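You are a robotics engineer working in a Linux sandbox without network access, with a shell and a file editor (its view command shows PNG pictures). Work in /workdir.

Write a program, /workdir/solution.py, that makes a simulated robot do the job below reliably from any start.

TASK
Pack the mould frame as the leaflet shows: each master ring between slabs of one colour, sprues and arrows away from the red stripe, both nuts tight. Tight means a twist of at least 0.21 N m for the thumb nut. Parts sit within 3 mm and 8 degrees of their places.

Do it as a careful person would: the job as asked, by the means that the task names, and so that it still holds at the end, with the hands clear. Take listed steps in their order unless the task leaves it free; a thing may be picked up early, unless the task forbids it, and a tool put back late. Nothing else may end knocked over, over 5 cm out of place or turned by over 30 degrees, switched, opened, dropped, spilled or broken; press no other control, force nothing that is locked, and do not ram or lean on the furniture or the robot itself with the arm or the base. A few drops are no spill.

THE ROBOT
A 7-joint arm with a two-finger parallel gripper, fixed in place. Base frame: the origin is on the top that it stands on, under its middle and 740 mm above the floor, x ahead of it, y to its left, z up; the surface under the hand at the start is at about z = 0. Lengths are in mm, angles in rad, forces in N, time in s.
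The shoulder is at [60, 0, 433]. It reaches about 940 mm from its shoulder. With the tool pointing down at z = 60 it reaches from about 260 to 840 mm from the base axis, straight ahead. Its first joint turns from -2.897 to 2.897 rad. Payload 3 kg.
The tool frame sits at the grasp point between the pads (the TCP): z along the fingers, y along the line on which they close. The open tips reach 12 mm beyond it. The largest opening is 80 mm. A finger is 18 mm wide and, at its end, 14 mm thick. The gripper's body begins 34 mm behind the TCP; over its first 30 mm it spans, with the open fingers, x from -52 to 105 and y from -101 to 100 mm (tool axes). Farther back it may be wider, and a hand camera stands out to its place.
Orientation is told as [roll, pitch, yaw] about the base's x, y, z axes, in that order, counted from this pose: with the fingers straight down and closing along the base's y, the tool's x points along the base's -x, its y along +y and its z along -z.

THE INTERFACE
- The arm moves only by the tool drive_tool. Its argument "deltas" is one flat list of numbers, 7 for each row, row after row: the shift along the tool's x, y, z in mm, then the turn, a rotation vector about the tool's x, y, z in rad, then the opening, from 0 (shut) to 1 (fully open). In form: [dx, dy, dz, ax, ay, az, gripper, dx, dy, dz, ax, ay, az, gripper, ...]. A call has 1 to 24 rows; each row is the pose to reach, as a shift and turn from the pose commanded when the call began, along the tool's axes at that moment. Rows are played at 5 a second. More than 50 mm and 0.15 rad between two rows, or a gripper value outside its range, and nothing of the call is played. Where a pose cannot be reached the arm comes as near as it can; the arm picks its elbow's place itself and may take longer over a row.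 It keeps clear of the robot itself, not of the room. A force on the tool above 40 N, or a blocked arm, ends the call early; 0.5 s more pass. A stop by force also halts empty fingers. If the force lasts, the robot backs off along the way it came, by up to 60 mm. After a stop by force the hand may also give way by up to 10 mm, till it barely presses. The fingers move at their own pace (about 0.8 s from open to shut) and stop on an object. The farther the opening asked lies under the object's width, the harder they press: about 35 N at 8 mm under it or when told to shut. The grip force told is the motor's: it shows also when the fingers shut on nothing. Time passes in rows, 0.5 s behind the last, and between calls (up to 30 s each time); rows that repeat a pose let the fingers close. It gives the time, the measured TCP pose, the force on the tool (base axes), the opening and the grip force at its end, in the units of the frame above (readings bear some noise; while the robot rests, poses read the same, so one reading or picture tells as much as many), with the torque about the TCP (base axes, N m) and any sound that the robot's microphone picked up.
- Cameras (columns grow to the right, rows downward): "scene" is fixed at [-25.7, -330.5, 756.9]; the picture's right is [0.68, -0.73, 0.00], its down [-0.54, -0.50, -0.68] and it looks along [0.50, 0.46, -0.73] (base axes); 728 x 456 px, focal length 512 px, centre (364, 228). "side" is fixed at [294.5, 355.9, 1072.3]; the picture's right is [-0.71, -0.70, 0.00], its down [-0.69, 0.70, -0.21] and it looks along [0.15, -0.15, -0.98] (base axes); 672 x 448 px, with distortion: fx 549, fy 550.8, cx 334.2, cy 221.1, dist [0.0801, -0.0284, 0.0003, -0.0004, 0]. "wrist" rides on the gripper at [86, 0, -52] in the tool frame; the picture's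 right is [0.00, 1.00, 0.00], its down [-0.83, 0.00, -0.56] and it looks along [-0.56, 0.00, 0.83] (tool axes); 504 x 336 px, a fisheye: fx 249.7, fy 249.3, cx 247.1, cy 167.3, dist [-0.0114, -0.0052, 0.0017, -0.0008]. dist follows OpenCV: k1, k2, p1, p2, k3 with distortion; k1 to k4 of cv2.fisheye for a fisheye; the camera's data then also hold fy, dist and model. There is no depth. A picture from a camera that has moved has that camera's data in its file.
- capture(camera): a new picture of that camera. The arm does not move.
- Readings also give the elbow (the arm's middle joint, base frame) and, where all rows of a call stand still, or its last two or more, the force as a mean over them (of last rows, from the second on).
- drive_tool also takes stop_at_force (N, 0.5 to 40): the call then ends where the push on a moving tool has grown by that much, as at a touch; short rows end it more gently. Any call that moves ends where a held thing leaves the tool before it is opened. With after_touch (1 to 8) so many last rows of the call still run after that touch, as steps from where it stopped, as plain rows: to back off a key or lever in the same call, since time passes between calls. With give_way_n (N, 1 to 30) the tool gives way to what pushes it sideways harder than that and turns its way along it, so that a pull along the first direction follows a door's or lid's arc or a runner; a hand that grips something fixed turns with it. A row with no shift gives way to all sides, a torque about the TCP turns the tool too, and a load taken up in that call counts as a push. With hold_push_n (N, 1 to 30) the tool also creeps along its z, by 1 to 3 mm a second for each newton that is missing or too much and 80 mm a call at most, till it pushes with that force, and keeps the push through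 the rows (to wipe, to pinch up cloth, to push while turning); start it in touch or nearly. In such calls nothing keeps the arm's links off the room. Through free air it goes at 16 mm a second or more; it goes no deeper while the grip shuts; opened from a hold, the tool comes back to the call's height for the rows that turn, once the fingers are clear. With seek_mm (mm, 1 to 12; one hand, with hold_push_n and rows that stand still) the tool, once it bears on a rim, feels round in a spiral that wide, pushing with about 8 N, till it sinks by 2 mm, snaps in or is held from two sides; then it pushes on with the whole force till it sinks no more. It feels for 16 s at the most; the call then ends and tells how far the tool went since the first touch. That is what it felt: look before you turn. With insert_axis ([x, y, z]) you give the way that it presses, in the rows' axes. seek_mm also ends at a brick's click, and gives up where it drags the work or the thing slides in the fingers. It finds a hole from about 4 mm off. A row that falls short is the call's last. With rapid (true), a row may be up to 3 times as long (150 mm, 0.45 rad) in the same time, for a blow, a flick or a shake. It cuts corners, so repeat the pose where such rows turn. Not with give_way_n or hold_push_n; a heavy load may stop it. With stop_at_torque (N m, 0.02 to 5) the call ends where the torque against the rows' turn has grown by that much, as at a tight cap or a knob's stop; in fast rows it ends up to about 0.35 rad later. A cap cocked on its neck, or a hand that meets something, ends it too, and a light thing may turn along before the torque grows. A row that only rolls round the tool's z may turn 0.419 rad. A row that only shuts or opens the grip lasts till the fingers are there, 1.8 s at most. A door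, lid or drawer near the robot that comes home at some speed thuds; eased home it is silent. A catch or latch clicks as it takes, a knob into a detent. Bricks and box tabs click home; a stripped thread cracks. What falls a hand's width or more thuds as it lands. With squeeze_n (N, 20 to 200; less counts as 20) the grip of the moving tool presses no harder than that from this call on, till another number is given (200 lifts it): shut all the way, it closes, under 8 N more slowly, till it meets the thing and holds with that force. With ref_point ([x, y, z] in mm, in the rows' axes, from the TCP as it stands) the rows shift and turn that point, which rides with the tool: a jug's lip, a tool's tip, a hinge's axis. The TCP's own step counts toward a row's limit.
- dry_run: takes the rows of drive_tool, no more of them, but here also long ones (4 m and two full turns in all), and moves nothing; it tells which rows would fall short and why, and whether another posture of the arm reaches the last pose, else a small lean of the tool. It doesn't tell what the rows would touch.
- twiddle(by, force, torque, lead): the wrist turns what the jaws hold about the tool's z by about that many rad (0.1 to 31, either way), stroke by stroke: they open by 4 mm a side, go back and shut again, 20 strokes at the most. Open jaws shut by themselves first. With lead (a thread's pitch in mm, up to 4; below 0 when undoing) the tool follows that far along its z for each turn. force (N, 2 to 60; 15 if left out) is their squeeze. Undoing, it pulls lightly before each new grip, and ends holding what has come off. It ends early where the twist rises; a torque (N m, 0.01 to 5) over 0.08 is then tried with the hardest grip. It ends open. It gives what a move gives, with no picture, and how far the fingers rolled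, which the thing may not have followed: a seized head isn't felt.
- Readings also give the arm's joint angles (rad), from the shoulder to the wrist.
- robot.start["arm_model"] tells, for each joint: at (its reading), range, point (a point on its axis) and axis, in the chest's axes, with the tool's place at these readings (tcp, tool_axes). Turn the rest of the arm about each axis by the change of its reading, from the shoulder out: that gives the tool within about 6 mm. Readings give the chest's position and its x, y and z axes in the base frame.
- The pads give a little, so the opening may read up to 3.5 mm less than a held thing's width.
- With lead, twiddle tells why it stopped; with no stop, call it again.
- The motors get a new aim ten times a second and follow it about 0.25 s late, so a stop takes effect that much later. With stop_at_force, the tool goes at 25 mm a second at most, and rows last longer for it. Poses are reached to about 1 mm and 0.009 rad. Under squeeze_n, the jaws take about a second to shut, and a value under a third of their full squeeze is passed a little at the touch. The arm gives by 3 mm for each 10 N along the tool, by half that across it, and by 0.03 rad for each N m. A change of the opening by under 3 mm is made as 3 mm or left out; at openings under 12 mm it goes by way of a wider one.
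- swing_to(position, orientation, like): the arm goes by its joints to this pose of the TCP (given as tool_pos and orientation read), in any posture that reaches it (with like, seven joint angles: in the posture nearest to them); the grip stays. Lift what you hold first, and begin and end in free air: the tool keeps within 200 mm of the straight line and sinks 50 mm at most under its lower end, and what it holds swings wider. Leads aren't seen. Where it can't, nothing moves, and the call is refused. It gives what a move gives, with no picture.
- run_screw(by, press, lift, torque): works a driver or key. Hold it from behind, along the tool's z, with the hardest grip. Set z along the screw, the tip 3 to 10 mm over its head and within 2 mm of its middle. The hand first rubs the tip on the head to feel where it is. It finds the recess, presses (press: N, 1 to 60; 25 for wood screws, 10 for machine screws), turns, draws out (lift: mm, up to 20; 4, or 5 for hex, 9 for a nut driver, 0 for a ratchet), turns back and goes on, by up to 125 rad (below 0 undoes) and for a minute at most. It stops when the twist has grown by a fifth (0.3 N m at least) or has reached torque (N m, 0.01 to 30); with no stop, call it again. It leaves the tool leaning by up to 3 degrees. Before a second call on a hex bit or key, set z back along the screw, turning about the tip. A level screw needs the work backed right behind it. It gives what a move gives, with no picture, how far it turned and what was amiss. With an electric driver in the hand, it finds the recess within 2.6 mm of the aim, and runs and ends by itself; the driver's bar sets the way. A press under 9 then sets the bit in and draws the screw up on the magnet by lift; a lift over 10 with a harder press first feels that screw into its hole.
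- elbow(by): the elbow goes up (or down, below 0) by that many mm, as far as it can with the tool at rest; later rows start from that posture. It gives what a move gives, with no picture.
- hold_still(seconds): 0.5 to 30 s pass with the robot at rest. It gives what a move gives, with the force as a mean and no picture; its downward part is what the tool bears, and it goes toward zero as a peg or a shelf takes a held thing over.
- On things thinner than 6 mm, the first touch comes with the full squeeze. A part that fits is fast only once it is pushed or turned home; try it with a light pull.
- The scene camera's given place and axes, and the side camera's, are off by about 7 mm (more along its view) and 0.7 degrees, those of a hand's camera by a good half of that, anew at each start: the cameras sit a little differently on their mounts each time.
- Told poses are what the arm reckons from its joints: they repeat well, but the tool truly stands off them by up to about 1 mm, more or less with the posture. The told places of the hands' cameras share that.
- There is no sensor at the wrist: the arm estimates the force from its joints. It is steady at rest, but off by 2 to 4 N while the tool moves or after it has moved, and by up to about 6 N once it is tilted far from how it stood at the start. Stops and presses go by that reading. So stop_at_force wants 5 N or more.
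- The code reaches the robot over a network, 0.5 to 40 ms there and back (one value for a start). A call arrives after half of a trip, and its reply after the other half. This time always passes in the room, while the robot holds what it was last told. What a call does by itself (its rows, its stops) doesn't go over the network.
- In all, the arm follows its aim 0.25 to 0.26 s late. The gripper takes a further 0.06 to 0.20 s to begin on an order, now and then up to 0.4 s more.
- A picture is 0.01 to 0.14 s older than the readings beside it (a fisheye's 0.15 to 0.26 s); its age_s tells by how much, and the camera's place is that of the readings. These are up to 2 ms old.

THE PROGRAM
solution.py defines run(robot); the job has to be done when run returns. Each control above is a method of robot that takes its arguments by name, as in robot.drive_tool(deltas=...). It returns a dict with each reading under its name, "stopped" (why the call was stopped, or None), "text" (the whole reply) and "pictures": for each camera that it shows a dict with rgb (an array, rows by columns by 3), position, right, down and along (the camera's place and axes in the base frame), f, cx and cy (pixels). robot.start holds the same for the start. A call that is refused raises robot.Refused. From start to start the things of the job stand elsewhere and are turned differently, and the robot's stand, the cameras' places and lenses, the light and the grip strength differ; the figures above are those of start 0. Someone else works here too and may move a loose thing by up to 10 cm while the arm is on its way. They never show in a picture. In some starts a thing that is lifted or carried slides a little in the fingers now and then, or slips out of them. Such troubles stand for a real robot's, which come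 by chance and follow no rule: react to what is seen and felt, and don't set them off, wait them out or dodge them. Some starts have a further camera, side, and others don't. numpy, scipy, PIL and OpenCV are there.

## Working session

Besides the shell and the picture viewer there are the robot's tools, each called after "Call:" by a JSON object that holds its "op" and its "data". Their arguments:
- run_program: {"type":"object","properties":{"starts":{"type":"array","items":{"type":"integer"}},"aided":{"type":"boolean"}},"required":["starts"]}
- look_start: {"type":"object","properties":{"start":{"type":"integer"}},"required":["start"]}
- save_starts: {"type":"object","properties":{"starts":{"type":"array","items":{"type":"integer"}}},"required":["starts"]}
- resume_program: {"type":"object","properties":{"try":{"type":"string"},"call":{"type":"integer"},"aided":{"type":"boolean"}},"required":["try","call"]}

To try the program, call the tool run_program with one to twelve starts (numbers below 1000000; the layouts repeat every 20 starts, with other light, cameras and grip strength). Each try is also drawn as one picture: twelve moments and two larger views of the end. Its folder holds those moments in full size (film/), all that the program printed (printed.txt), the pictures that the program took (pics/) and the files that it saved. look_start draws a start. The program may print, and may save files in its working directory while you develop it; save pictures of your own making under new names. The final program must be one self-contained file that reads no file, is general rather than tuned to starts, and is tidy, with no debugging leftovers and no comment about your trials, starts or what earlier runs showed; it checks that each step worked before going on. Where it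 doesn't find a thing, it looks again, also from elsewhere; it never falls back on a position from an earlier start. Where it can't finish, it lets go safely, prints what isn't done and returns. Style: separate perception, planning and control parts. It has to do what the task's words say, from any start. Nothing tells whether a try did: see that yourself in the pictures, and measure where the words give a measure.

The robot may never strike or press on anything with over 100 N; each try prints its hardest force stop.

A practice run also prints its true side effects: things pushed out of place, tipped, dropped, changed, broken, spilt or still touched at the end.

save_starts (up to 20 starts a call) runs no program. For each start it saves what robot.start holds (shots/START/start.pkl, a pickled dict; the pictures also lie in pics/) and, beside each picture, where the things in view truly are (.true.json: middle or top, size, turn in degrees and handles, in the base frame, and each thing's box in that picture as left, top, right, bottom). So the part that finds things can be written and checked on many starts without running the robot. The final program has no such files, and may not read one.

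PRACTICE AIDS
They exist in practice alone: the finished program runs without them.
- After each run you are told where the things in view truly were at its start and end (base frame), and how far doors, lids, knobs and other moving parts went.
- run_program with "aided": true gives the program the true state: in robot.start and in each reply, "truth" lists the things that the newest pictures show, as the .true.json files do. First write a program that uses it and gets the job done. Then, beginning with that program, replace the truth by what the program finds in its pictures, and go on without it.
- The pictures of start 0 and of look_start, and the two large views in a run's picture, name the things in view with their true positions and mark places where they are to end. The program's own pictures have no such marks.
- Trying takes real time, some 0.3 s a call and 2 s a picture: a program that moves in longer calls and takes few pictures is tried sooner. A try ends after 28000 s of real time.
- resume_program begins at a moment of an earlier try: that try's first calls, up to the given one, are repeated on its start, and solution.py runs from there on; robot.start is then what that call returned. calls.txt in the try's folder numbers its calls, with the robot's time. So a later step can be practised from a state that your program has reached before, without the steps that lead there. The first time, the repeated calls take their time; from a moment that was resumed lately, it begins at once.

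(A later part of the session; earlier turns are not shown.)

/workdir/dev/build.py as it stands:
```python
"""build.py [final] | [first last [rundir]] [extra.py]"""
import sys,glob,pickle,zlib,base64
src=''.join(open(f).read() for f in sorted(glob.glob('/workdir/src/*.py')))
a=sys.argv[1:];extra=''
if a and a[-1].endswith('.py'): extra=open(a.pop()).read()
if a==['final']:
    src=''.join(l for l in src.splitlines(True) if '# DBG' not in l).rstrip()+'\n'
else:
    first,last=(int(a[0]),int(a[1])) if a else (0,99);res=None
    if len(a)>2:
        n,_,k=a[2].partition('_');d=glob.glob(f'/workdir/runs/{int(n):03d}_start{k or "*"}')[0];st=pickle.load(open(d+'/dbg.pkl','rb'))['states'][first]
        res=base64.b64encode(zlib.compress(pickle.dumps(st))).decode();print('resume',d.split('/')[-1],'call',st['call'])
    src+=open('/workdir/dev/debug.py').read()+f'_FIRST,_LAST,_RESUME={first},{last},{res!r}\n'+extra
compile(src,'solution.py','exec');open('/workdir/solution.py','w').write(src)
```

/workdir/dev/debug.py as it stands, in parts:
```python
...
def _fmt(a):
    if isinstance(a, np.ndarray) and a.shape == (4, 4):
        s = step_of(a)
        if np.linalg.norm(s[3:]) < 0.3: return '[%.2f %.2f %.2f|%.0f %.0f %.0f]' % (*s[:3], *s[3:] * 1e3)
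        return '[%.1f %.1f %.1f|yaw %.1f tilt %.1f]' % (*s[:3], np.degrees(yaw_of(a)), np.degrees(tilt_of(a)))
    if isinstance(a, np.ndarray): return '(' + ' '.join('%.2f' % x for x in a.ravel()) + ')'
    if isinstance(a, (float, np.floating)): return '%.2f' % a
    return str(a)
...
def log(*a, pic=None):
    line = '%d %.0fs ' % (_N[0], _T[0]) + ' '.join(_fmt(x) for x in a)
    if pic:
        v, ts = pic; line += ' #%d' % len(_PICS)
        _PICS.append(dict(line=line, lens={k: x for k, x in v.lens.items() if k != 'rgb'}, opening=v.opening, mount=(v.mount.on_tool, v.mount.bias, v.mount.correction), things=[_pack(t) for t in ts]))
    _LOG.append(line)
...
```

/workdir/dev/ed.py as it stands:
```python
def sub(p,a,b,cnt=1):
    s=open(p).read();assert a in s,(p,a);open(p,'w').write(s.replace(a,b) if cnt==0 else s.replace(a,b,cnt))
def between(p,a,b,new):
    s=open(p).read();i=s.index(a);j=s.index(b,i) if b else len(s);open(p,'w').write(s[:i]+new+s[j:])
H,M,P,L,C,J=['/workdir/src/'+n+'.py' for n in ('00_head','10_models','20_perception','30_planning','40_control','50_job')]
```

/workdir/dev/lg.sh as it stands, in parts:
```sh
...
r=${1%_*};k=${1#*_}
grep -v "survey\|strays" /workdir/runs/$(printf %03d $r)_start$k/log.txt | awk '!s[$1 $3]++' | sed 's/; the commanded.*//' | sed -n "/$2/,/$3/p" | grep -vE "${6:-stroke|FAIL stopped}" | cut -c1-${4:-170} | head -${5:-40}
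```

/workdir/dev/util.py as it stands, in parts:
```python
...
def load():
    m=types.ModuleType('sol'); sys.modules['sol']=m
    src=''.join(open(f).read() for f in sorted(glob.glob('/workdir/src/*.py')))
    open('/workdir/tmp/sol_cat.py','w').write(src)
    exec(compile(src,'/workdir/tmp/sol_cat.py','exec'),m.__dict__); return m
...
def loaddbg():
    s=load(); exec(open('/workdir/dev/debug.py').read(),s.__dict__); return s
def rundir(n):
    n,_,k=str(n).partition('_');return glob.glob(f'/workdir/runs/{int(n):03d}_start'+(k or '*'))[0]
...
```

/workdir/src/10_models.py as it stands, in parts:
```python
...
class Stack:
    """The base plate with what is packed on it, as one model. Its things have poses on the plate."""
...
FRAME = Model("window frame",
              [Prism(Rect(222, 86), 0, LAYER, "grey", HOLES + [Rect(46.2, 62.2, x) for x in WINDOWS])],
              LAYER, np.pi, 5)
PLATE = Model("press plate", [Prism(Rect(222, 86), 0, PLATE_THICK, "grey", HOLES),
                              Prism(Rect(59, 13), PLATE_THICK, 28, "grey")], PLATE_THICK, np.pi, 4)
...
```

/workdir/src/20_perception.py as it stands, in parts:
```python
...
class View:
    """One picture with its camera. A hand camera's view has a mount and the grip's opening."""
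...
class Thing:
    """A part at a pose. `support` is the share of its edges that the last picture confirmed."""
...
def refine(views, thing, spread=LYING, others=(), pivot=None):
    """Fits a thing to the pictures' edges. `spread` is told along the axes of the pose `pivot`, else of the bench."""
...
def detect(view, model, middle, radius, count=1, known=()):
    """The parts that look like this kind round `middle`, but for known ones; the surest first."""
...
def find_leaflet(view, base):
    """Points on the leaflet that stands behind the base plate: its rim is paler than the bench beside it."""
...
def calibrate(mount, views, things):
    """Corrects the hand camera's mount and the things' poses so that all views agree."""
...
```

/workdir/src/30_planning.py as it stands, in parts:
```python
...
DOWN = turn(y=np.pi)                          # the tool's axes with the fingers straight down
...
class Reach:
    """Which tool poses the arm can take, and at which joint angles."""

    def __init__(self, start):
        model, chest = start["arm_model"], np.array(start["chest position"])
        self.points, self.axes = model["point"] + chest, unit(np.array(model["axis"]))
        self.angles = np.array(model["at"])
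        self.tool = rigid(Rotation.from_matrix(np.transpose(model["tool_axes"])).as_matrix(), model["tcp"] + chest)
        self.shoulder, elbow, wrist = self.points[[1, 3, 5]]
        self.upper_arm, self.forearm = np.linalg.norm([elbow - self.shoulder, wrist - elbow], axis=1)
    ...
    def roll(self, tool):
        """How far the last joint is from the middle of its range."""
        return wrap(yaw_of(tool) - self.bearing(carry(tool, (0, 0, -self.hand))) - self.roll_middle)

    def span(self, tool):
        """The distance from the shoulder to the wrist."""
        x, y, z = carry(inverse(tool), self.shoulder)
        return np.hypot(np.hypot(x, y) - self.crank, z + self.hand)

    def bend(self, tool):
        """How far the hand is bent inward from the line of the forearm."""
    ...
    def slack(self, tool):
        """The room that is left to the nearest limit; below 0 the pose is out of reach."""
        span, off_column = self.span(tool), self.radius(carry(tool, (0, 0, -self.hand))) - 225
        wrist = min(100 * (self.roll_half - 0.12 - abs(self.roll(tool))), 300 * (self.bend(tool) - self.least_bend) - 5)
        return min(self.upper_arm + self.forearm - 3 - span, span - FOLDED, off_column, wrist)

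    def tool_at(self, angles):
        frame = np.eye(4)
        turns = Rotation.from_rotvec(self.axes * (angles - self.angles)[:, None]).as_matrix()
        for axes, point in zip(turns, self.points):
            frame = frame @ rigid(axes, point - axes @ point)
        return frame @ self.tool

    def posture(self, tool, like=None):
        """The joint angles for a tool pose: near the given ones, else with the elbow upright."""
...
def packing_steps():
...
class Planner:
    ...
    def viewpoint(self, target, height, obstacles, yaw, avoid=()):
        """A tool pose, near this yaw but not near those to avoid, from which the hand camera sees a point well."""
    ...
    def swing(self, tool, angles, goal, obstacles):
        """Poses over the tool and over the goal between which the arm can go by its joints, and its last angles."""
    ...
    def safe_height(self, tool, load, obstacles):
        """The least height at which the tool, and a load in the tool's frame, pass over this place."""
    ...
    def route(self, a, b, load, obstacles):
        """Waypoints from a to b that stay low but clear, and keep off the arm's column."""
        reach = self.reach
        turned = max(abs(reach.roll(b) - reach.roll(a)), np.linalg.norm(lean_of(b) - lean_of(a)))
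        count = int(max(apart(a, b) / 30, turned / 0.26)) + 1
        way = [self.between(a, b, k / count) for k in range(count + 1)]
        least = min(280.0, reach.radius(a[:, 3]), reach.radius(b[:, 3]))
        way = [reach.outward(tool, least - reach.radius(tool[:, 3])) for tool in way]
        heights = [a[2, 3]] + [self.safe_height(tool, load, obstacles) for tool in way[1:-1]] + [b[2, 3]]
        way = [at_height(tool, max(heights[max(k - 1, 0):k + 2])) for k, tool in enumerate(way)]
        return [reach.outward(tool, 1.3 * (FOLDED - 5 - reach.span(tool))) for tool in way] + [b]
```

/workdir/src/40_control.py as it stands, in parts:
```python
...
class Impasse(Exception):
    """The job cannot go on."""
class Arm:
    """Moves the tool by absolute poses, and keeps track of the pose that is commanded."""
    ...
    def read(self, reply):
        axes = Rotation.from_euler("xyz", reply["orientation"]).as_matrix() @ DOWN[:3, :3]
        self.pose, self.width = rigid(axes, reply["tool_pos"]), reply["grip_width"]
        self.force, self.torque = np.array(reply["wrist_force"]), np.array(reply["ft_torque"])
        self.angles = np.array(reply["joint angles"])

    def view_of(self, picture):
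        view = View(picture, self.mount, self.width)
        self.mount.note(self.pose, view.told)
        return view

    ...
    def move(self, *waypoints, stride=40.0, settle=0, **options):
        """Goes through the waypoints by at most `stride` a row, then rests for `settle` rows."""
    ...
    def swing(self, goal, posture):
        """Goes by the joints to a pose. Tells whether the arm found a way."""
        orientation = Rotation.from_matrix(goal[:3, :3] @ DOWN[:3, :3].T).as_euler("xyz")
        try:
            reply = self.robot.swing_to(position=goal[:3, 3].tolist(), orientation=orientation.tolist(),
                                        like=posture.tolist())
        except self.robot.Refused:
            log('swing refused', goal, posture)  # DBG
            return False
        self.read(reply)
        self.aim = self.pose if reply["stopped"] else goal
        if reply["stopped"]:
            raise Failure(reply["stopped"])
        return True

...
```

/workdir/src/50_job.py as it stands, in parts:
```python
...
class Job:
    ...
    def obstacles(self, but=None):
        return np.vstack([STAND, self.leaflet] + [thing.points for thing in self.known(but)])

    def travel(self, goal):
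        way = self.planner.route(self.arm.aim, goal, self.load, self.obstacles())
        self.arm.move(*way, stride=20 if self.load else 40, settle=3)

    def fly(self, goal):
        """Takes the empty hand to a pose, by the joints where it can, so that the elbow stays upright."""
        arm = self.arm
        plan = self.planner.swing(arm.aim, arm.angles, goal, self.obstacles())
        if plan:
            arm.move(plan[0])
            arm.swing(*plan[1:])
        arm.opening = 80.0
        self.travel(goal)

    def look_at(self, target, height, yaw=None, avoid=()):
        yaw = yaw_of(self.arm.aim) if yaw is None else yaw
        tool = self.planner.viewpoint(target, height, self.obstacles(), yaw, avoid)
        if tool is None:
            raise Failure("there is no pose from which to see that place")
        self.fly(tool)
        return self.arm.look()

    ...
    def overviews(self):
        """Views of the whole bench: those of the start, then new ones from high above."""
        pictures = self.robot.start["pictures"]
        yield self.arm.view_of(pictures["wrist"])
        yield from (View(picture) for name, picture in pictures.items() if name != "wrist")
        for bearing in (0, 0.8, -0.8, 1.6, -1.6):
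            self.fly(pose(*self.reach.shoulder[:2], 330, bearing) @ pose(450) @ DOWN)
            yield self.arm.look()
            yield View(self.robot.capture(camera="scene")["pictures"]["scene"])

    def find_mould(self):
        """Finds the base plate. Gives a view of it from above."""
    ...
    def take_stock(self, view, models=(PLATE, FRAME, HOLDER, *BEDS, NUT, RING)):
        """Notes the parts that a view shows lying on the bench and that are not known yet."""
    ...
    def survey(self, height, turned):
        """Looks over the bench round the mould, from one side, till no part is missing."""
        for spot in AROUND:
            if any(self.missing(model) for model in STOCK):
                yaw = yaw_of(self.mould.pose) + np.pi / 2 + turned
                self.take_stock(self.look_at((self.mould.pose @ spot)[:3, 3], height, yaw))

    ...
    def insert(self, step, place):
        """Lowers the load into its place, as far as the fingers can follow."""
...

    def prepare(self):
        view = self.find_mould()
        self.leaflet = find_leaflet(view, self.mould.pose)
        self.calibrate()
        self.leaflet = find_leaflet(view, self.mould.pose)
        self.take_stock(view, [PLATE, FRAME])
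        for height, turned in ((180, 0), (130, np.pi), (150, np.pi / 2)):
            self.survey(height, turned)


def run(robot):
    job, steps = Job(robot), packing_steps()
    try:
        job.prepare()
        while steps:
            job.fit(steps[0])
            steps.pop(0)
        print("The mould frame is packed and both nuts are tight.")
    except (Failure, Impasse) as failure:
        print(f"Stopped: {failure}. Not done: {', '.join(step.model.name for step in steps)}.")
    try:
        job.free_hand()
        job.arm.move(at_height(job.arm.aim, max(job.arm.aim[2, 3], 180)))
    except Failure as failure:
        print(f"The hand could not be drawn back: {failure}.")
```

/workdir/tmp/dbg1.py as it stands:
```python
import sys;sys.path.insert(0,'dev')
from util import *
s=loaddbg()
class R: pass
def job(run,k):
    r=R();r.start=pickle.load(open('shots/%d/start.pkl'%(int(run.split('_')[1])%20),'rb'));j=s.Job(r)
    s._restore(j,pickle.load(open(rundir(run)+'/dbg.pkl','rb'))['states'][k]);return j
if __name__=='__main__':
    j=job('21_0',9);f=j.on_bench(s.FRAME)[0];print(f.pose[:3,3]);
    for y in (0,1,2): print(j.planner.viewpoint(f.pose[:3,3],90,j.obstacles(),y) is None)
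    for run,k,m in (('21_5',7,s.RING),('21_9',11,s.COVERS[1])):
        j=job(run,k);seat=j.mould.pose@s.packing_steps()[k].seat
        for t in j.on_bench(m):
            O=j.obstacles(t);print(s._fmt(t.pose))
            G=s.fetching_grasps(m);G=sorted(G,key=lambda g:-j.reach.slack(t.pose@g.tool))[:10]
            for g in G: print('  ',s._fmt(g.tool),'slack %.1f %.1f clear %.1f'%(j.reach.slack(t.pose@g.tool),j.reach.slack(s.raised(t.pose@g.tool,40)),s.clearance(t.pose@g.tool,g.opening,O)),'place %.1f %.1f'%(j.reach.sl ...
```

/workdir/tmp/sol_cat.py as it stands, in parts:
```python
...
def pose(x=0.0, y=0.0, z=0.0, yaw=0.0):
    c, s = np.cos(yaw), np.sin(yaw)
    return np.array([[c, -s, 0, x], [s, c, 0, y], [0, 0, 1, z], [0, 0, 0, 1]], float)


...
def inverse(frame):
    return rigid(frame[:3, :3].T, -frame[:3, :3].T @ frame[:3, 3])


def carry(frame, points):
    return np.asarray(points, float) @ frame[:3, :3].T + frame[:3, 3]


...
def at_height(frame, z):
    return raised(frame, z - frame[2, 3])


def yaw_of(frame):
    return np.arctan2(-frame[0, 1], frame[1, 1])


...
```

```bash
cd /workdir && cat > dev/track.py <<'EOF'
"""track.py run_start : base pose over the pictures of a final-build run"""
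from util import *
import json,os
s=loaddbg()
def views(run):
    d=rundir(run);st=pickle.load(open('/workdir/shots/%s/start.pkl'%run.split('_')[1],'rb'))
    class R: start=st
    j=s.Job(R);j.arm.view_of(st['pictures']['wrist']);m=j.arm.mount;V={}
    for f in sorted(glob.glob(d+'/pics/*_wrist.png'),key=lambda f:int(os.path.basename(f).split('_')[0])):
        p=json.load(open(f[:-3]+'json'));p['rgb']=cv2.imread(f)[:,:,::-1].copy();V[int(os.path.basename(f).split('_')[0])]=s.View(p,m,60)
    L=list(V.values());b=s.detect(L[1],s.BASE,j.reach.shoulder,750)[0]
    print('calib',s.calibrate(m,L[2:7],[b]),s._fmt(b.pose))
    return j,V,b
if __name__=='__main__':
    j,V,b=views(sys.argv[1]);S=s.packing_steps()
    for a in sys.argv[2:]:
        k,n=map(int,a.split(':'));st=s.Stack(s.Thing(s.BASE,np.eye(4)));st.things+=[s.Thing(x.model,x.seat) for x in S[:n]]
        t=s.Thing(st,b.pose)
        for _ in range(2): t=s.refine([V[k]],t,(3,3,0,0,0,.03))
        st2=s.Stack(st.things[0]);st2.things=st.things[:-1]
        top=s.refine([V[k]],s.Thing(S[n-1].model,t.pose@S[n-1].seat),(1,1,2,.03,.03,.03),[s.Thing(st2,t.pose)])
        print(k,n,s._fmt(s.inverse(b.pose)@t.pose),'%.2f'%t.support,top.model.name,s._fmt(s.inverse(t.pose@S[n-1].seat)@top.pose),'%.2f'%top.support)
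EOF
cd dev && python3 track.py 40_115 73:1 104:2 153:3 189:4 251:5 287:6 312:7 360:8 386:9 450:9 453:9 482:10 516:11 574:12 609:13 663:14 677:14 769:15 784:15 897:16
```

```text
calib 0.17728809464668965 [499.1 151.6 -0.0|yaw -134.9 tilt 0.0]
73 1 [0.14 0.30 0.00|0 0 -1] 0.85 guide pin [0.21 0.07 -0.04|0 -8 -0] 0.91
104 2 [0.38 0.33 0.00|0 0 0] 0.84 guide pin [0.01 0.45 -0.22|2 -13 0] 0.78
153 3 [0.19 -0.00 0.00|0 0 1] 0.77 window frame [-0.04 0.13 -0.67|-1 2 -1] 0.97
189 4 [-0.43 0.03 0.00|0 0 -1] 0.79 pink bed [-1.04 -0.19 -1.98|23 -16 -4] 0.89
251 5 [0.00 0.00 0.00|0 0 0] 0.00 orange bed [0.00 0.00 0.00|0 0 0] 0.00
287 6 [-0.24 -0.03 0.00|0 0 -1] 0.74 blue bed [0.37 0.47 1.37|8 19 7] 0.88
312 7 [-0.08 0.25 0.00|0 0 2] 0.67 master ring [-0.04 -0.37 0.14|7 13 -10] 0.84
360 8 [0.14 -0.46 0.00|0 0 4] 0.61 master ring [-0.23 -0.39 -0.47|8 12 34] 0.85
386 9 [-0.29 -0.30 0.00|0 0 -3] 0.68 master ring [0.00 0.00 0.00|0 0 0] 0.00
450 9 [0.83 1.36 0.00|0 0 -12] 0.85 master ring [0.00 0.00 0.00|0 0 0] 0.00
453 9 [-0.07 0.31 0.00|0 0 -2] 0.38 master ring [0.36 -0.76 -1.48|5 6 -0] 0.13
482 10 [-0.02 0.01 0.00|0 0 2] 0.63 window frame [-0.05 0.43 -0.46|1 3 -1] 0.92
516 11 [-0.42 -0.04 0.00|0 0 -1] 0.74 pink cover [-1.08 -0.09 -1.90|-5 4 -1] 0.98
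574 12 [-0.18 -0.04 0.00|0 0 1] 0.69 orange cover [0.18 -2.17 3.76|-20 8 2] 0.99
609 13 [-0.24 0.03 0.00|0 0 -3] 0.73 blue cover [0.51 0.11 1.49|-17 16 23] 0.88
663 14 [0.20 0.54 0.00|0 0 1] 0.58 press plate [0.09 0.07 0.59|-3 -9 -6] 0.77
677 14 [-0.05 -0.65 0.00|0 0 -8] 0.47 press plate [0.26 0.13 0.00|14 -5 2] 0.65
769 15 [0.17 -0.29 0.00|0 0 -6] 0.65 thumb nut [-0.33 -0.12 -0.58|-6 13 -0] 0.74
784 15 [1.95 -0.40 0.00|0 0 -5] 0.49 thumb nut [0.00 0.00 0.00|0 0 0] 0.00
897 16 [1.39 -1.02 0.00|0 0 -19] 0.65 thumb nut [-0.30 0.00 0.64|-13 33 -0] 0.77
```

```bash
cd /workdir && cat > tmp/dbg6.py <<'EOF'
from dbg1 import *
r=R();r.start=st=pickle.load(open('shots/1208/start.pkl','rb'));j=s.Job(r)
print({k:st[k] for k in ('tool_pos','orientation','joint angles')})
a=j.arm.aim;print('slack',j.reach.slack(a),j.reach.span(a),j.reach.roll(a),j.reach.bend(a)-j.reach.least_bend)
for name,p in st['pictures'].items():
    v=j.arm.view_of(p) if name=='wrist' else s.View(p)
    F=s.detect(v,s.BASE,j.reach.shoulder,750);print(name,[(s._fmt(t.pose),t.support) for t in F])
    for rough in F:
        t=j.planner.viewpoint(s.carry(rough.pose,(0,70,0)),290,j.obstacles(),s.yaw_of(rough.pose)+np.pi/2);print(s._fmt(t),j.reach.slack(t),j.reach.roll(t),j.reach.posture(t))
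        a=s.at_height(a,max(a[2,3],300))
        print('swing',j.planner.swing(a,j.arm.angles,t,j.obstacles()) is not None)
        for w in j.planner.route(a,t,None,j.obstacles()): print(s._fmt(w),'%.0f %.0f %.2f %.2f'%(j.reach.slack(w),j.reach.span(w),j.reach.roll(w),j.reach.bend(w)-j.reach.least_bend))
        raise SystemExit
EOF
python3 tmp/dbg6.py; cat runs/040_start1208/printed.txt | head
```

```text
{'tool_pos': [-84.3, 324.8, 271.9], 'orientation': [0.0, 0.0, 0.0], 'joint angles': [0.801, -0.86, 1.335, 2.765, 1.07, 1.0, 1.241]}
slack -3.1937815556905225 271.2682717923557 -2.7742778155569052 1.5739040102424084
scene [('[247.8 464.0 0.0|yaw -90.3 tilt 0.0]', np.float32(0.94917667))]
[238.6 464.0 290.0|yaw -0.3 tilt 180.0] 74.76069607988991 -1.994733039201101 [ 1.2   0.07 -0.    2.39 -0.    0.68  1.21]
swing True
[-84.3 324.8 300.0|yaw -0.0 tilt 180.0] -3 277 -2.77 1.68
[-57.4 336.4 300.0|yaw -0.0 tilt 180.0] 5 278 -2.69 1.68
[-30.5 348.0 75.0|yaw -0.1 tilt 180.0] 13 311 -2.61 0.92
[-3.6 359.6 75.0|yaw -0.1 tilt 180.0] 21 316 -2.53 0.94
[23.3 371.2 75.0|yaw -0.1 tilt 180.0] 29 323 -2.46 0.95
[50.3 382.8 75.0|yaw -0.1 tilt 180.0] 36 331 -2.38 0.98
[77.2 394.4 75.0|yaw -0.2 tilt 180.0] 43 342 -2.32 1.00
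[104.1 406.0 75.0|yaw -0.2 tilt 180.0] 49 354 -2.25 1.03
[131.0 417.6 75.0|yaw -0.2 tilt 180.0] 55 368 -2.19 1.06
[157.9 429.2 75.0|yaw -0.3 tilt 180.0] 61 383 -2.14 1.10
[184.8 440.8 75.0|yaw -0.3 tilt 180.0] 66 400 -2.09 1.13
[211.7 452.4 290.0|yaw -0.3 tilt 180.0] 70 394 -2.04 1.68
[238.6 464.0 290.0|yaw -0.3 tilt 180.0] 75 414 -1.99 1.69
[238.6 464.0 290.0|yaw -0.3 tilt 180.0] 75 414 -1.99 1.69
Stopped: a pose is out of reach. Not done: guide pin, guide pin, window frame, pink bed, orange bed, blue bed, master ring, master ring, master ring, window frame, pink cover, orange cover, blue cover, press plate, thumb nut, thumb nut.
```

```bash
cd /workdir && cat > tmp/e12.py <<'EOF'
import sys;sys.path.insert(0,'dev')
from ed import *
sub(L,'''        heights = [a[2, 3]] + [self.safe_height(tool, load, obstacles) for tool in way[1:-1]] + [b[2, 3]]
''','''        heights = [a[2, 3]] + [self.safe_height(tool, load, obstacles) for tool in way[1:-1]] + [b[2, 3]]
        heights = np.maximum(heights, min(a[2, 3], b[2, 3]))
''')
sub(C,'''        except self.robot.Refused:
            log('swing refused', goal, posture)  # DBG''','''        except self.robot.Refused:
            log('swing refused', goal, posture, _tb.format_exc()[-300:])  # DBG''')
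between(J,'    def fly(self, goal):','    def look_at','''    def fly(self, goal):
        """Takes the empty hand to a pose, by the joints where it can, so that the elbow stays upright."""
        arm = self.arm
        plan = self.planner.swing(arm.aim, arm.angles, goal, self.obstacles())
        if plan:
            start, end, posture = plan
            arm.move(start)
            if not arm.swing(end, posture):
                for stage in np.linspace(arm.angles, posture, 5)[1:]:
                    arm.swing(self.reach.tool_at(stage), stage)
        arm.opening = 80.0
        self.travel(goal)

''')
between(J,'    def prepare(self):','def run(robot)','''    def explore(self):
        view = self.find_mould()
        self.leaflet = find_leaflet(view, self.mould.pose)
        self.calibrate()
        self.leaflet = find_leaflet(view, self.mould.pose)
        self.take_stock(view, [PLATE, FRAME])
        for height, turned in ((180, 0), (130, np.pi), (150, np.pi / 2)):
            self.survey(height, turned)

    def prepare(self):
        """Finds the mould and the parts, starting anew from elsewhere if that fails."""
        for bearing in (0, 0.8, -0.8):
            try:
                self.explore()
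                return
            except Failure as failure:
                log('FAIL', failure)  # DBG
                print(f"looking round: {failure}")
                self.rise(bearing)
        raise Impasse("the mould and its parts could not be made out")


''')
sub(J,'''            self.fly(pose(*self.reach.shoulder[:2], 330, bearing) @ pose(450) @ DOWN)
''','''            self.rise(bearing)
''')
sub(J,'''    def look_at(self, target''','''    def rise(self, bearing):
        """Takes the empty hand high over the bench."""
        self.fly(pose(*self.reach.shoulder[:2], 330, bearing) @ pose(450) @ DOWN)

    def look_at(self, target''')
EOF
python3 tmp/e12.py; cat > tmp/x_nut2.py <<'EOF'
def _tr(arm):
    d = arm.robot.r.capture(camera='wrist'); T = d.get('truth', []); T = T['things'] if isinstance(T, dict) and 'things' in T else T; _N[0] += 1
    return [(t['name'].split()[-2][:3], *t['centre'], t['yaw'], *t['foot_top_z']) for t in T if 'plate' in t['name'] or 'nut' in t['name'] and t['centre'][2] > 30]
_gn=Arm.grip_nut
def _gn2(arm):
    f=arm.force;p=arm.pose;_gn(arm);log('G',arm.pose[:3,3]-arm.aim[:3,3],arm.pose[:3,3]-p[:3,3],arm.force-f,_tr(arm))
Arm.grip_nut=_gn2
_tw=Arm.twist
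def _tw2(arm):
    r=_tw(arm);log('T',_tr(arm));return r
Arm.twist=_tw2
EOF
python3 dev/build.py tmp/x_nut2.py
```

```text
(no output)
```

Call:
{"op": "run_program", "data": {"starts": [115,1208], "aided": true}}

```text
start 115: the program ran to its end; ended at 1489 s after 1033 calls; force stops 3, the hardest at 40 N; side effects: none; picture: runs/042_start115/film.png
truly, at the start (base frame, mm): guide pin middle [769.0, 262.0, 23.0], turned 32.0 degrees; guide pin middle [718.0, 230.0, 23.0], turned 32.0 degrees; window frame middle [234.0, 37.0, 6.0], turned -135.0 degrees; window frame middle [343.0, -94.0, 6.0], turned -135.0 degrees; pink rubber bed middle [465.0, 365.0, 6.0], turned -115.0 degrees; pink rubber cover middle [688.0, 328.0, 6.0], turned -138.0 degrees; master ring middle [371.0, 265.0, 5.0], turned 130.0 degrees; orange rubber bed middle [619.0, 407.0, 6.0], turned -134.0 degrees; orange rubber cover middle [782.0, 401.0, 6.0], turned -128.0 degrees; master ring middle [503.0, 289.0, 5.0], turned 145.0 degrees; blue rubber bed middle [687.0, 455.0, 6.0], turned -105.0 degrees; blue rubber cover middle [614.0, 269.0, 6.0], turned -128.0 degrees; master ring middle [389.0, 203.0, 5.0], turned 137.0 degrees; press plate middle [593.0, 74.0, 14.0], turned -131.0 degrees; thumb nut middle [516.0, -53.0, 8.0], turned 45.0 degrees; thumb nut middle [430.0, -141.0, 8.0], turned 73.0 degrees
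truly, at the end (base frame, mm): guide pin middle [441.0, 66.0, 24.0], turned -73.0 degrees; guide pin middle [543.0, 239.0, 24.0], turned 37.0 degrees; window frame middle [492.0, 153.0, 32.0], turned -137.0 degrees; window frame middle [492.0, 153.0, 20.0], turned -137.0 degrees; pink rubber bed middle [534.0, 192.0, 20.0], turned -137.0 degrees; pink rubber cover middle [534.0, 192.0, 32.0], turned -137.0 degrees; master ring middle [537.0, 189.0, 26.0], turned -137.0 degrees; orange rubber bed middle [492.0, 153.0, 20.0], turned -137.0 degrees; orange rubber cover middle [492.0, 153.0, 32.0], turned -137.0 degrees; master ring middle [453.0, 111.0, 26.0], turned -137.0 degrees; blue rubber bed middle [450.0, 114.0, 20.0], turned -137.0 degrees; blue rubber cover middle [450.0, 114.0, 32.0], turned -137.0 degrees; master ring middle [495.0, 150.0, 26.0], turned -137.0 degrees; press plate middle [492.0, 153.0, 53.0], turned -137.0 degrees; thumb nut middle [422.0, 87.0, 54.0], turned -133.0 degrees; thumb nut middle [562.0, 218.0, 52.0], turned -7.0 degrees
guide pin: stopped in row 2: the held thing left the tool; the commanded pose is now the measured one
thumb nut: stopped in row 7: the force on the tool passed its limit at 40 N (the readings are from after the stop); the commanded pose is now the measured one
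thumb nut: stopped in row 2: the held thing left the tool; the commanded pose is now the measured one
thumb nut: stopped in row 2: the force on the tool passed its limit at 40 N (the readings are from after the stop); the commanded pose is now the measured one
thumb nut: stopped in row 2: the held thing left the tool; the commanded pose is now the measured one
thumb nut: stopped in row 2: the held thing left the tool; the commanded pose is now the measured one
thumb nut: stopped in row 2: the held thing left the tool; the commanded pose is now the measured one
thumb nut: stopped in row 2: the held thing left the tool; the commanded pose is now the measured one
thumb nut: stopped in row 2: the held thing left the tool; the commanded pose is now the measured one
thumb nut: stopped in row 2: the force on the tool passed its limit at 40 N (the readings are from after the stop); the commanded pose is now the measured one
thumb nut: stopped in row 2: the held thing left the tool; the commanded pose is now the measured one
thumb nut: stopped in row 2: the held thing left the tool; the commanded pose is now the measured one
thumb nut: stopped in row 2: the held thing left the tool; the commanded pose is now the measured one

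start 1208: the program ran to its end; ended at 8 s after 13 calls; force stops 0; side effects: none; picture: runs/042_start1208/film.png
truly, at the start (base frame, mm): guide pin middle [358.0, 749.0, 23.0], turned 88.0 degrees; guide pin middle [355.0, 689.0, 23.0], turned 88.0 degrees; window frame middle [54.0, 315.0, 6.0], turned -90.0 degrees; window frame middle [275.0, 192.0, 6.0], turned -80.0 degrees; pink rubber bed middle [91.0, 626.0, 6.0], turned -60.0 degrees; pink rubber cover middle [279.0, 706.0, 6.0], turned -96.0 degrees; master ring middle [75.0, 506.0, 5.0], turned 146.0 degrees; orange rubber bed middle [121.0, 714.0, 6.0], turned -93.0 degrees; orange rubber cover middle [274.0, 787.0, 6.0], turned -124.0 degrees; master ring middle [155.0, 468.0, 5.0], turned -171.0 degrees; blue rubber bed middle [120.0, 813.0, 6.0], turned -105.0 degrees; blue rubber cover middle [265.0, 628.0, 6.0], turned -87.0 degrees; master ring middle [128.0, 364.0, 5.0], turned -176.0 degrees; press plate middle [364.0, 442.0, 14.0], turned -87.0 degrees; thumb nut middle [371.0, 294.0, 8.0], turned 89.0 degrees; thumb nut middle [388.0, 240.0, 8.0], turned 77.0 degrees
truly, at the end (base frame, mm): guide pin middle [358.0, 749.0, 23.0], turned 88.0 degrees; guide pin middle [355.0, 689.0, 23.0], turned 88.0 degrees; window frame middle [54.0, 315.0, 6.0], turned -90.0 degrees; window frame middle [275.0, 192.0, 6.0], turned -80.0 degrees; pink rubber bed middle [91.0, 626.0, 6.0], turned -60.0 degrees; pink rubber cover middle [279.0, 706.0, 6.0], turned -96.0 degrees; master ring middle [75.0, 506.0, 5.0], turned 146.0 degrees; orange rubber bed middle [121.0, 714.0, 6.0], turned -93.0 degrees; orange rubber cover middle [274.0, 787.0, 6.0], turned -124.0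 degrees; master ring middle [155.0, 468.0, 5.0], turned -171.0 degrees; blue rubber bed middle [120.0, 813.0, 6.0], turned -105.0 degrees; blue rubber cover middle [265.0, 628.0, 6.0], turned -87.0 degrees; master ring middle [128.0, 364.0, 5.0], turned -176.0 degrees; press plate middle [364.0, 442.0, 14.0], turned -87.0 degrees; thumb nut middle [371.0, 294.0, 8.0], turned 89.0 degrees; thumb nut middle [388.0, 240.0, 8.0], turned 77.0 degrees
looking round: a pose is out of reach
```

```bash
cd /workdir && tr '\n' ' ' < runs/042_start1208/log.txt | sed 's/ \([0-9]* [0-9]*s \)/\n\1/g' | sed 's/) .*Refused/) /' | cut -c1-420 | head -9; cut -c1-330 runs/042_start1208/replies.txt | head -5; echo; sed -n '/== step 13/,$p' runs/042_start115/log.txt | grep -vE "confirm|survey|strays|inhand|follow" | sed "s/; the commanded.*//; s/\.0,/,/g; s/\.0)/)/g; s/'//g" | cut -c1-260 | head -75
```

```text
1 5s swing refused [227.0 461.8 290.0|yaw 0.5 tilt 180.0] (1.22 0.05 -0.00 2.42 -0.00 0.68 1.21) : it found no way there; nothing moved 
1 5s swing refused [-64.0 372.3 362.0|yaw 3.3 tilt 173.4] (0.95 -0.67 0.92 2.67 0.75 0.98 1.26) : it found no way there; nothing moved 
1 5s swing refused [4.8 422.5 383.8|yaw 3.2 tilt 170.4] (1.04 -0.43 0.61 2.59 0.50 0.88 1.24) : it found no way there; nothing moved 
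1 5s swing refused [107.2 458.7 355.6|yaw 1.6 tilt 172.4] (1.13 -0.19 0.31 2.50 0.25 0.78 1.23) : it found no way there; nothing moved 
1 5s swing refused [227.0 461.8 290.0|yaw 0.5 tilt 180.0] (1.22 0.05 -0.00 2.42 -0.00 0.68 1.21) : it found no way there; nothing moved 
2 7s !! drive_tool out of reach, approached as far as the arm can: row 3 (row 3: the arm would meet the robot's body; short by 27.0 mm and 0.0 rad)
2 7s FAIL a pose is out of reach
2 7s swing refused [510.0 0.0 330.0|yaw -0.0 tilt 180.0] (-0.00 -0.14 0.00 2.52 -0.00 0.76 0.00) : it found no way there; nothing moved 
2 7s swing refused [73.2 372.9 392.0|yaw 4.1 tilt 173.5] (0.38 -1.10 1.03 2.66 0.99 1.33 0.70) : it found no way there; nothing moved 
1 drive_tool {} rows 1 t 5.0 p [-84.3, 324.5, 299.9] o [0.0, 0.002, 0.0] F [1.4, 0.3, -1.2] M [0.04, -0.01, -0.06] g 80.0 0.0 q [0.853, -0.904, 1.23, 2.756, 1.002, 1.077, 1.269] | 
2 drive_tool {} rows 15 t 7.3 p [-31.2, 348.0, 289.9] o [0.0, 0.002, 0.002] F [-0.1, -1.1, -1.6] M [-0.05, -0.1, 0.09] g 80.0 0.0 q [0.501, -1.417, 1.368, 2.707, 1.323, 1.517, 0.927] | out of reach, approached as far as the arm can: row 3 (row 3: the arm would meet the robot's body; short by 27.0 mm and 0.0 rad)
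3 drive_tool {} rows 24 t 8.3 p [-31.3, 348.0, 289.9] o [0.0, 0.0, 0.0] F [-0.1, -1.1, -1.5] M [-0.04, -0.08, 0.09] g 80.0 0.0 q [0.503, -1.417, 1.368, 2.707, 1.323, 1.517, 0.929] | out of reach, approached as far as the arm can: row 1 (row 1: the arm would meet the robot's body; short by 29.0 mm and 0.0 rad)

616 868s == step 13 press plate real 1088
619 872s grasp 1.20 [0.0 0.0 21.0|yaw -90.0 tilt 180.0]
625 880s shut 60.00 [-0.08 -0.11 0.27|-2 3 -3] 0.80 #121
628 885s align [-0.45 -0.53 -0.27|-3 5 -6] mould [-0.15 0.18 -0.15|-3 -1 0] 0.68 #122
641 898s sunk 0.92 (2.20 0.60 1.40)
647 904s placed [0.55 -0.05 0.64|1 -7 -1] 0.78 0.92 #123
647 904s == step 14 thumb nut real 1139
650 908s grasp 1.55 [0.0 0.0 16.0|yaw -30.0 tilt 180.0]
656 916s shut 28.90 [-0.20 0.01 0.47|1 -1 -1] 0.56 #126
660 928s align [0.49 0.18 0.04|2 1 -2] mould [0.51 -0.21 -0.60|-2 -2 -6] 0.52 #127
666 934s sunk 0.22 (2.10 -2.00 -0.70)
667 935s preload 2.12 (0.20 -3.00 4.90)
670 939s stroke 1.32 (-0.10 1.60 2.50) (-0.14 -0.09 0.44) 28.90
676 946s G (0.44 -0.13 -0.24) (0.30 -0.20 0.30) (0.50 -1.50 1.10) [(pre, 497, 153, 53, -135, 38, 69), (thu, 565, 221, 58, 23, 50, 66)]
678 950s stroke -1.04 (2.10 1.90 1.00) (-0.20 -0.04 0.10) 28.90
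684 958s G (0.74 -0.23 0.21) (0.60 -0.80 0.00) (2.60 -1.10 1.00) [(pre, 497, 153, 53, -135, 38, 69), (thu, 565, 221, 57, 83, 49, 65)]
686 962s stroke -0.59 (2.40 -0.10 -0.20) (-0.01 -0.21 0.20) 28.90
692 969s G (0.04 -0.53 -0.15) (-0.60 0.10 0.00) (1.10 -0.50 -1.70) [(pre, 497, 153, 53, -135, 38, 69), (thu, 565, 221, 56, 144, 48, 64)]
694 973s stroke -1.05 (5.00 -0.40 0.20) (-0.11 0.09 0.20) 28.90
700 980s G (0.44 -0.63 0.49) (0.30 -0.30 0.20) (0.70 0.00 0.40) [(pre, 497, 153, 53, -135, 38, 69), (thu, 565, 221, 55, -156, 47, 63)]
702 984s stroke -0.61 (4.10 0.40 0.00) (-0.04 0.12 0.22) 28.90
708 990s G (0.54 -0.73 0.33) (0.30 -1.10 -0.20) (1.70 -0.90 -0.70) [(pre, 498, 153, 53, -135, 38, 69), (thu, 565, 221, 54, -97, 46, 62)]
710 994s stroke -0.57 (5.70 0.40 -1.20) (-0.23 0.09 -0.01) 28.90
716 1002s G (0.84 -0.33 0.17) (0.30 -0.50 0.00) (2.50 -1.00 1.30) [(pre, 498, 153, 53, -135, 38, 69), (thu, 565, 221, 53, -37, 45, 61)]
718 1006s stroke -0.53 (2.80 -1.10 -1.40) (0.09 -0.09 0.30) 28.90
733 1020s G (0.44 -0.73 -0.09) (0.10 -0.90 -0.10) (-1.30 -2.90 -0.30) [(pre, 498, 153, 53, -135, 38, 69), (thu, 566, 221, 52, 24, 44, 60)]
751 1037s torque True 0.10 (0.07 0.07 0.05 0.08 0.02 0.09 0.20 0.14 0.28 0.26 0.13 0.21 0.15 0.01 0.07 0.03 0.25 0.14)
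754 1039s T [(pre, 497, 153, 53, -135, 38, 69), (thu, 566, 221, 52, -5, 44, 60)]
755 1039s NUT [(-36, 51)] [(24, 44)] [(-5, 44)] 329.00
760 1044s placed [0.43 0.62 0.00|-2 0 -0] 0.80 0.91 #128
760 1044s == step 15 thumb nut real 1574
763 1048s grasp 1.47 [0.0 0.0 16.0|yaw -45.0 tilt 180.0]
769 1056s shut 29.60 [-0.28 0.05 0.28|-0 3 3] 0.61 #131
774 1069s align [0.57 1.12 1.74|1 2 1] mould [-0.10 -0.85 1.17|-5 1 -2] 0.44 #132
779 1074s sunk -0.70 (1.00 1.40 -1.20)
780 1075s preload 0.40 (2.10 0.50 -1.90)
783 1079s stroke -0.60 (2.30 2.20 -3.40) (-0.16 -0.05 0.08) 29.60
789 1086s G (0.27 -0.19 0.36) (0.80 0.10 1.30) (2.20 -0.50 -1.60) [(pre, 497, 153, 53, -135, 38, 69), (thu, 430, 85, 58, -2, 50, 66), (thu, 566, 221, 52, -5, 44, 60)]
791 1090s stroke -0.44 (0.50 0.90 -1.10) (0.03 -0.21 0.04) 29.60
797 1097s G (0.27 -0.49 0.01) (0.10 -0.70 -0.20) (-0.70 -1.60 -0.10) [(pre, 498, 153, 53, -135, 38, 69), (thu, 430, 85, 57, 58, 49, 65), (thu, 566, 221, 52, -5, 44, 60)]
799 1102s stroke -1.09 (3.40 1.10 -0.80) (0.11 0.20 0.10) 29.60
805 1110s G (0.37 -0.39 0.25) (0.20 -0.60 -0.20) (2.30 -3.50 -1.40) [(pre, 498, 153, 53, -135, 38, 69), (thu, 430, 85, 56, 118, 48, 64), (thu, 565, 221, 52, -5, 44, 60)]
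807 1114s stroke -0.55 (2.10 0.30 -1.70) (0.09 0.05 0.17) 29.60
813 1123s G (0.17 -0.69 0.39) (0.40 -0.60 0.20) (-0.90 -2.90 -0.20) [(pre, 498, 153, 53, -135, 38, 69), (thu, 430, 85, 55, 178, 47, 63), (thu, 565, 221, 52, -5, 44, 60)]
815 1127s stroke -0.41 (0.40 0.70 -1.60) (0.01 -0.10 0.23) 28.90
821 1134s G (0.67 -0.19 -0.17) (0.20 -0.30 -0.10) (1.40 -0.20 1.00) [(pre, 498, 153, 53, -135, 38, 69), (thu, 430, 85, 54, -104, 46, 62), (thu, 565, 221, 52, -5, 44, 60)]
823 1138s stroke 0.43 (-1.50 -3.80 0.40) (0.02 0.30 0.39) 29.30
829 1145s G (-0.53 1.01 0.77) (-0.60 1.10 0.10) (-1.00 2.20 0.20) [(pre, 497, 154, 53, -136, 38, 69), (thu, 428, 86, 54, -129, 46, 62), (thu, 565, 220, 52, -6, 44, 60)]
830 1147s !! drive_tool stopped in row 7: the force on the tool passed its limit at 40 N (the readings are from after the stop)
830 1147s FAIL stopped in row 7: the force on the tool passed its limit at 40 N (the readings are from after the stop)
831 1147s recover 28.90 [428.3 83.8 60.9|yaw 93.3 tilt 179.8] #133
843 1162s stray thumb nut [428.5 86.3 45.2|yaw -38.3 tilt 0.0] 0.82 0.87 0.49 0.81 #134
843 1162s stray thumb nut [428.5 86.3 45.2|yaw -38.3 tilt 0.0] 0.82 0.87 0.49 0.81 #135
843 1162s stray thumb nut [428.5 86.3 45.2|yaw -38.3 tilt 0.0] 0.82 0.87 0.49 0.81 #136
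846 1178s grasp 2.81 [0.0 0.0 16.0|yaw -0.0 tilt 180.0]
852 1184s shut 29.60 [-0.39 0.08 0.33|3 2 -3] 0.64 #142
853 1186s !! drive_tool stopped in row 2: the held thing left the tool
853 1186s FAIL stopped in row 2: the held thing left the tool
854 1186s recover 0.00 [428.0 86.1 81.4|yaw -38.5 tilt 179.8] #143
865 1198s stray thumb nut [428.2 86.4 45.5|yaw 49.4 tilt 0.0] 0.78 0.86 0.51 0.84 #144
865 1198s stray thumb nut [428.2 86.4 45.5|yaw 49.4 tilt 0.0] 0.78 0.86 0.51 0.84 #145
865 1198s stray thumb nut [428.2 86.4 45.5|yaw 49.4 tilt 0.0] 0.78 0.86 0.51 0.84 #146
868 1216s grasp 2.71 [0.0 0.0 16.0|yaw -90.0 tilt 180.0]
874 1223s shut 29.60 [-0.31 0.11 0.00|2 -4 1] 0.55 #152
875 1224s !! drive_tool stopped in row 2: the force on the tool passed its limit at 40 N (the readings are from after the stop)
875 1224s FAIL stopped in row 2: the force on the tool passed its limit at 40 N (the readings are from after the stop)
876 1224s recover 29.30 [427.5 86.3 70.2|yaw -40.4 tilt 179.7] #153
877 1225s !! drive_tool stopped in row 2: the held thing left the tool
877 1225s FAIL stopped in row 2: the held thing left the tool
878 1225s recover 0.00 [427.5 86.5 79.7|yaw -40.4 tilt 179.8] #154
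889 1238s stray thumb nut [427.8 86.3 45.6|yaw 102.4 tilt 0.0] 0.80 0.81 0.51 0.84 #155
889 1238s stray thumb nut [427.8 86.3 45.6|yaw 102.4 tilt 0.0] 0.80 0.81 0.51 0.84 #156
889 1238s stray thumb nut [427.8 86.3 45.6|yaw 102.4 tilt 0.0] 0.80 0.81 0.51 0.84 #157
892 1257s grasp 2.75 [0.0 0.0 16.0|yaw -135.0 tilt 180.0]
898 1263s shut 29.30 [-0.60 -0.37 0.07|-0 1 2] 0.64 #163
```

```bash
cd /workdir
python3 - <<'EOF'
import glob,pickle,re,numpy as np
for f in sorted(glob.glob('shots/*/start.pkl'),key=lambda f:int(f.split('/')[1])):
    st=pickle.load(open(f,'rb'));q=st['joint angles']
    if abs(q[2])>.15: print(f.split('/')[1],st['tool_pos'],q,st['elbow'])
print(len(glob.glob('shots/*/start.pkl')))
for f in sorted(glob.glob('runs/0[2-4]*/log.txt')):
    t=open(f).read()
    if '== step 14' not in t or '== step 10' not in t: continue
    a=t[t.index('== step 13'):t.index('== step 14')];b=t[t.index('== step 10'):t.index('== step 13')]
    print(f[5:17],'pressed',re.findall(r'pressed (\S+)',b),'caught',re.findall(r'caught (\S+ \S+)',a)[-2:],'sunk',re.findall(r'sunk (\S+)',a),re.findall(r'placed (\[.*?\])',a),re.findall(r'NUT .* (\S+)\n',t))
EOF
```

```text
8 [-69.3, 550.8, 249.7] [2.246, 0.347, -0.447, 2.159, 0.237, 0.681, 1.637] [-23.0, 161.0, 705.0]
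15 [477.2, -85.0, 298.2] [0.394, -0.171, -0.611, 2.62, -0.159, 0.67, -0.086] [90.0, -39.2, 755.9]
17 [518.7, 0.4, 305.3] [0.229, -0.07, -0.229, 2.513, -0.024, 0.696, 0.019] [121.0, -5.2, 753.8]
1208 [-84.3, 324.8, 271.9] [0.801, -0.86, 1.335, 2.765, 1.07, 1.0, 1.241] [-155.9, -107.0, 653.9]
22
021_start11/ pressed ['-0.63', '-0.43', '-0.43'] caught [] sunk ['0.11'] ['[0.15 0.44 -0.44|-2 2 -3]'] []
021_start2/l pressed ['-0.09', '0.01', '-0.09'] caught [] sunk ['-0.23'] ['[0.33 0.02 -0.52|-3 1 -1]'] []
021_start3/l pressed ['-0.33', '-0.33', '-0.43'] caught [] sunk ['0.12'] ['[-0.23 -0.23 -0.82|4 5 1]'] []
021_start4/l pressed ['-0.80', '-1.00', '-0.80'] caught [] sunk ['0.04'] ['[-0.02 0.59 -0.54|-3 1 2]'] []
021_start6/l pressed ['-0.19', '-0.39', '-0.19'] caught [] sunk ['0.00'] ['[-0.01 0.56 -0.53|-6 3 0]'] []
021_start7/l pressed ['-0.11', '-0.11', '-0.01'] caught [] sunk ['0.26'] ['[-0.86 0.52 -0.20|-3 -6 -7]'] []
023_start13/ pressed ['-0.13', '-0.03', '-0.23'] caught ['0.00 1.17'] sunk ['0.17'] ['[-0.04 0.18 -0.31|-2 8 4]'] []
023_start14/ pressed ['-0.18', '0.02', '-0.08'] caught ['0.00 2.18'] sunk ['0.28'] ['[-0.34 0.17 -0.45|-2 1 0]'] []
023_start15/ pressed ['-0.58', '-0.58', '-0.48'] caught [] sunk ['0.63'] ['[-0.53 0.13 -0.82|-2 2 -0]'] []
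023_start16/ pressed ['-0.39', '-0.39', '-0.29'] caught ['0.00 2.53', '0.00 1.93'] sunk ['-0.27'] ['[-0.40 -0.03 -0.40|-4 2 2]'] []
023_start17/ pressed ['0.11', '-0.19', '0.11'] caught [] sunk ['0.33'] ['[-0.53 0.66 -0.62|-6 -1 -3]'] []
023_start18/ pressed ['-0.23', '-0.13', '-0.13'] caught [] sunk ['0.25'] ['[0.23 0.29 -0.49|1 4 -3]'] []
023_start19/ pressed ['-0.27', '-0.47', '-0.37'] caught [] sunk ['-0.02'] ['[0.52 -0.00 -0.51|-2 -1 0]'] []
023_start21/ pressed ['-0.45', '-0.65', '-0.65'] caught [] sunk ['0.22'] ['[-0.33 -0.02 -0.70|-2 4 -2]'] []
023_start25/ pressed ['-0.62', '-0.22', '-0.42'] caught [] sunk ['0.23'] ['[0.14 0.03 -0.56|1 1 -3]'] []
023_start28/ pressed ['-0.18', '-0.38'] caught ['0.00 2.22', '0.00 2.12'] sunk ['-0.08'] ['[-0.44 0.34 -0.72|-1 3 -3]'] []
023_start31/ pressed ['-0.21', '-0.31', '-0.11'] caught [] sunk ['0.86'] ['[-0.20 0.58 -0.72|-4 5 -2]'] []
027_start1/l pressed ['0.48', '0.68', '0.28'] caught [] sunk ['-0.02'] ['[-0.16 0.26 -0.54|-5 5 1]'] []
027_start12/ pressed ['-0.09', '-0.39', '-0.19'] caught ['0.00 1.45'] sunk ['0.05'] ['[-0.59 0.24 -0.71|-5 1 -4]'] []
027_start14/ pressed ['-0.18', '-0.18', '-0.08'] caught ['0.00 2.33', '0.00 1.93'] sunk ['-0.37'] ['[-0.18 0.37 -0.51|-2 6 -3]'] []
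028_start7/l pressed ['-0.11', '0.09', '-0.11'] caught [] sunk [] ['[0.12 1.30 -0.30|-2 4 1]'] ['0.00', '0.00']
030_start13/ pressed ['-0.23', '-0.23', '-0.33'] caught [] sunk ['0.13'] ['[-0.37 0.26 -0.59|-2 2 -4]'] ['35.00', '37.00']
030_start7/l pressed ['0.19', '-0.01', '-0.41'] caught ['0.00 2.11'] sunk ['-0.09'] ['[-0.50 -0.19 -0.55|-0 1 0]'] ['31.00', '33.00']
031_start20/ pressed ['-0.28', '-0.28', '-0.38'] caught ['0.00 1.29'] sunk ['-0.11'] ['[-0.51 -0.12 -0.87|1 0 -1]'] ['32.00', '33.00']
031_start22/ pressed ['0.70', '0.40', '0.20'] caught [] sunk ['0.01'] ['[-0.04 0.31 -0.11|1 2 2]'] ['35.00', '37.00']
031_start28/ pressed ['-0.18', '-0.18', '-0.38'] caught [] sunk ['0.18'] ['[-0.40 0.53 -0.44|-7 1 2]'] ['39.00', '40.00']
031_start29/ pressed ['0.08', '-0.02', '-0.02'] caught [] sunk ['0.02'] ['[0.23 0.13 -0.50|-1 2 0]'] ['37.00', '39.00']
031_start33/ pressed ['-0.47', '-0.47', '-0.47'] caught [] sunk ['-0.17'] ['[-0.67 0.57 -0.32|-1 -4 -5]'] ['34.00', '37.00']
031_start37/ pressed ['-0.61', '-0.51', '-0.41'] caught [] sunk ['0.18'] ['[-0.45 0.05 -0.43|2 0 1]'] ['38.00', '39.00', '358.00']
034_start41/ pressed ['-0.10', '-0.10', '-0.20'] caught [] sunk [] [] ['32.00', '30.00']
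034_start44/ pressed ['-0.28', '-0.38', '-0.38'] caught [] sunk [] [] ['35.00', '36.00']
034_start47/ pressed ['-0.72', '-0.82', '-0.72'] caught ['0.00 1.34'] sunk ['-0.06'] ['[-0.60 0.09 -0.44|3 1 -2]'] ['34.00', '35.00']
034_start55/ pressed ['-0.32', '-0.12', '-0.42'] caught [] sunk ['0.02'] ['[-0.14 0.14 -0.57|1 2 -2]'] ['36.00', '40.00']
034_start59/ pressed ['0.09', '0.19', '-0.01'] caught ['0.00 1.65'] sunk ['0.15'] ['[-0.57 -0.03 -0.69|-2 1 0]'] ['44.00', '44.00']
042_start115 pressed ['-0.08', '-0.38', '-0.28'] caught [] sunk ['0.92'] ['[0.55 -0.05 0.64|1 -7 -1]'] ['329.00']
```

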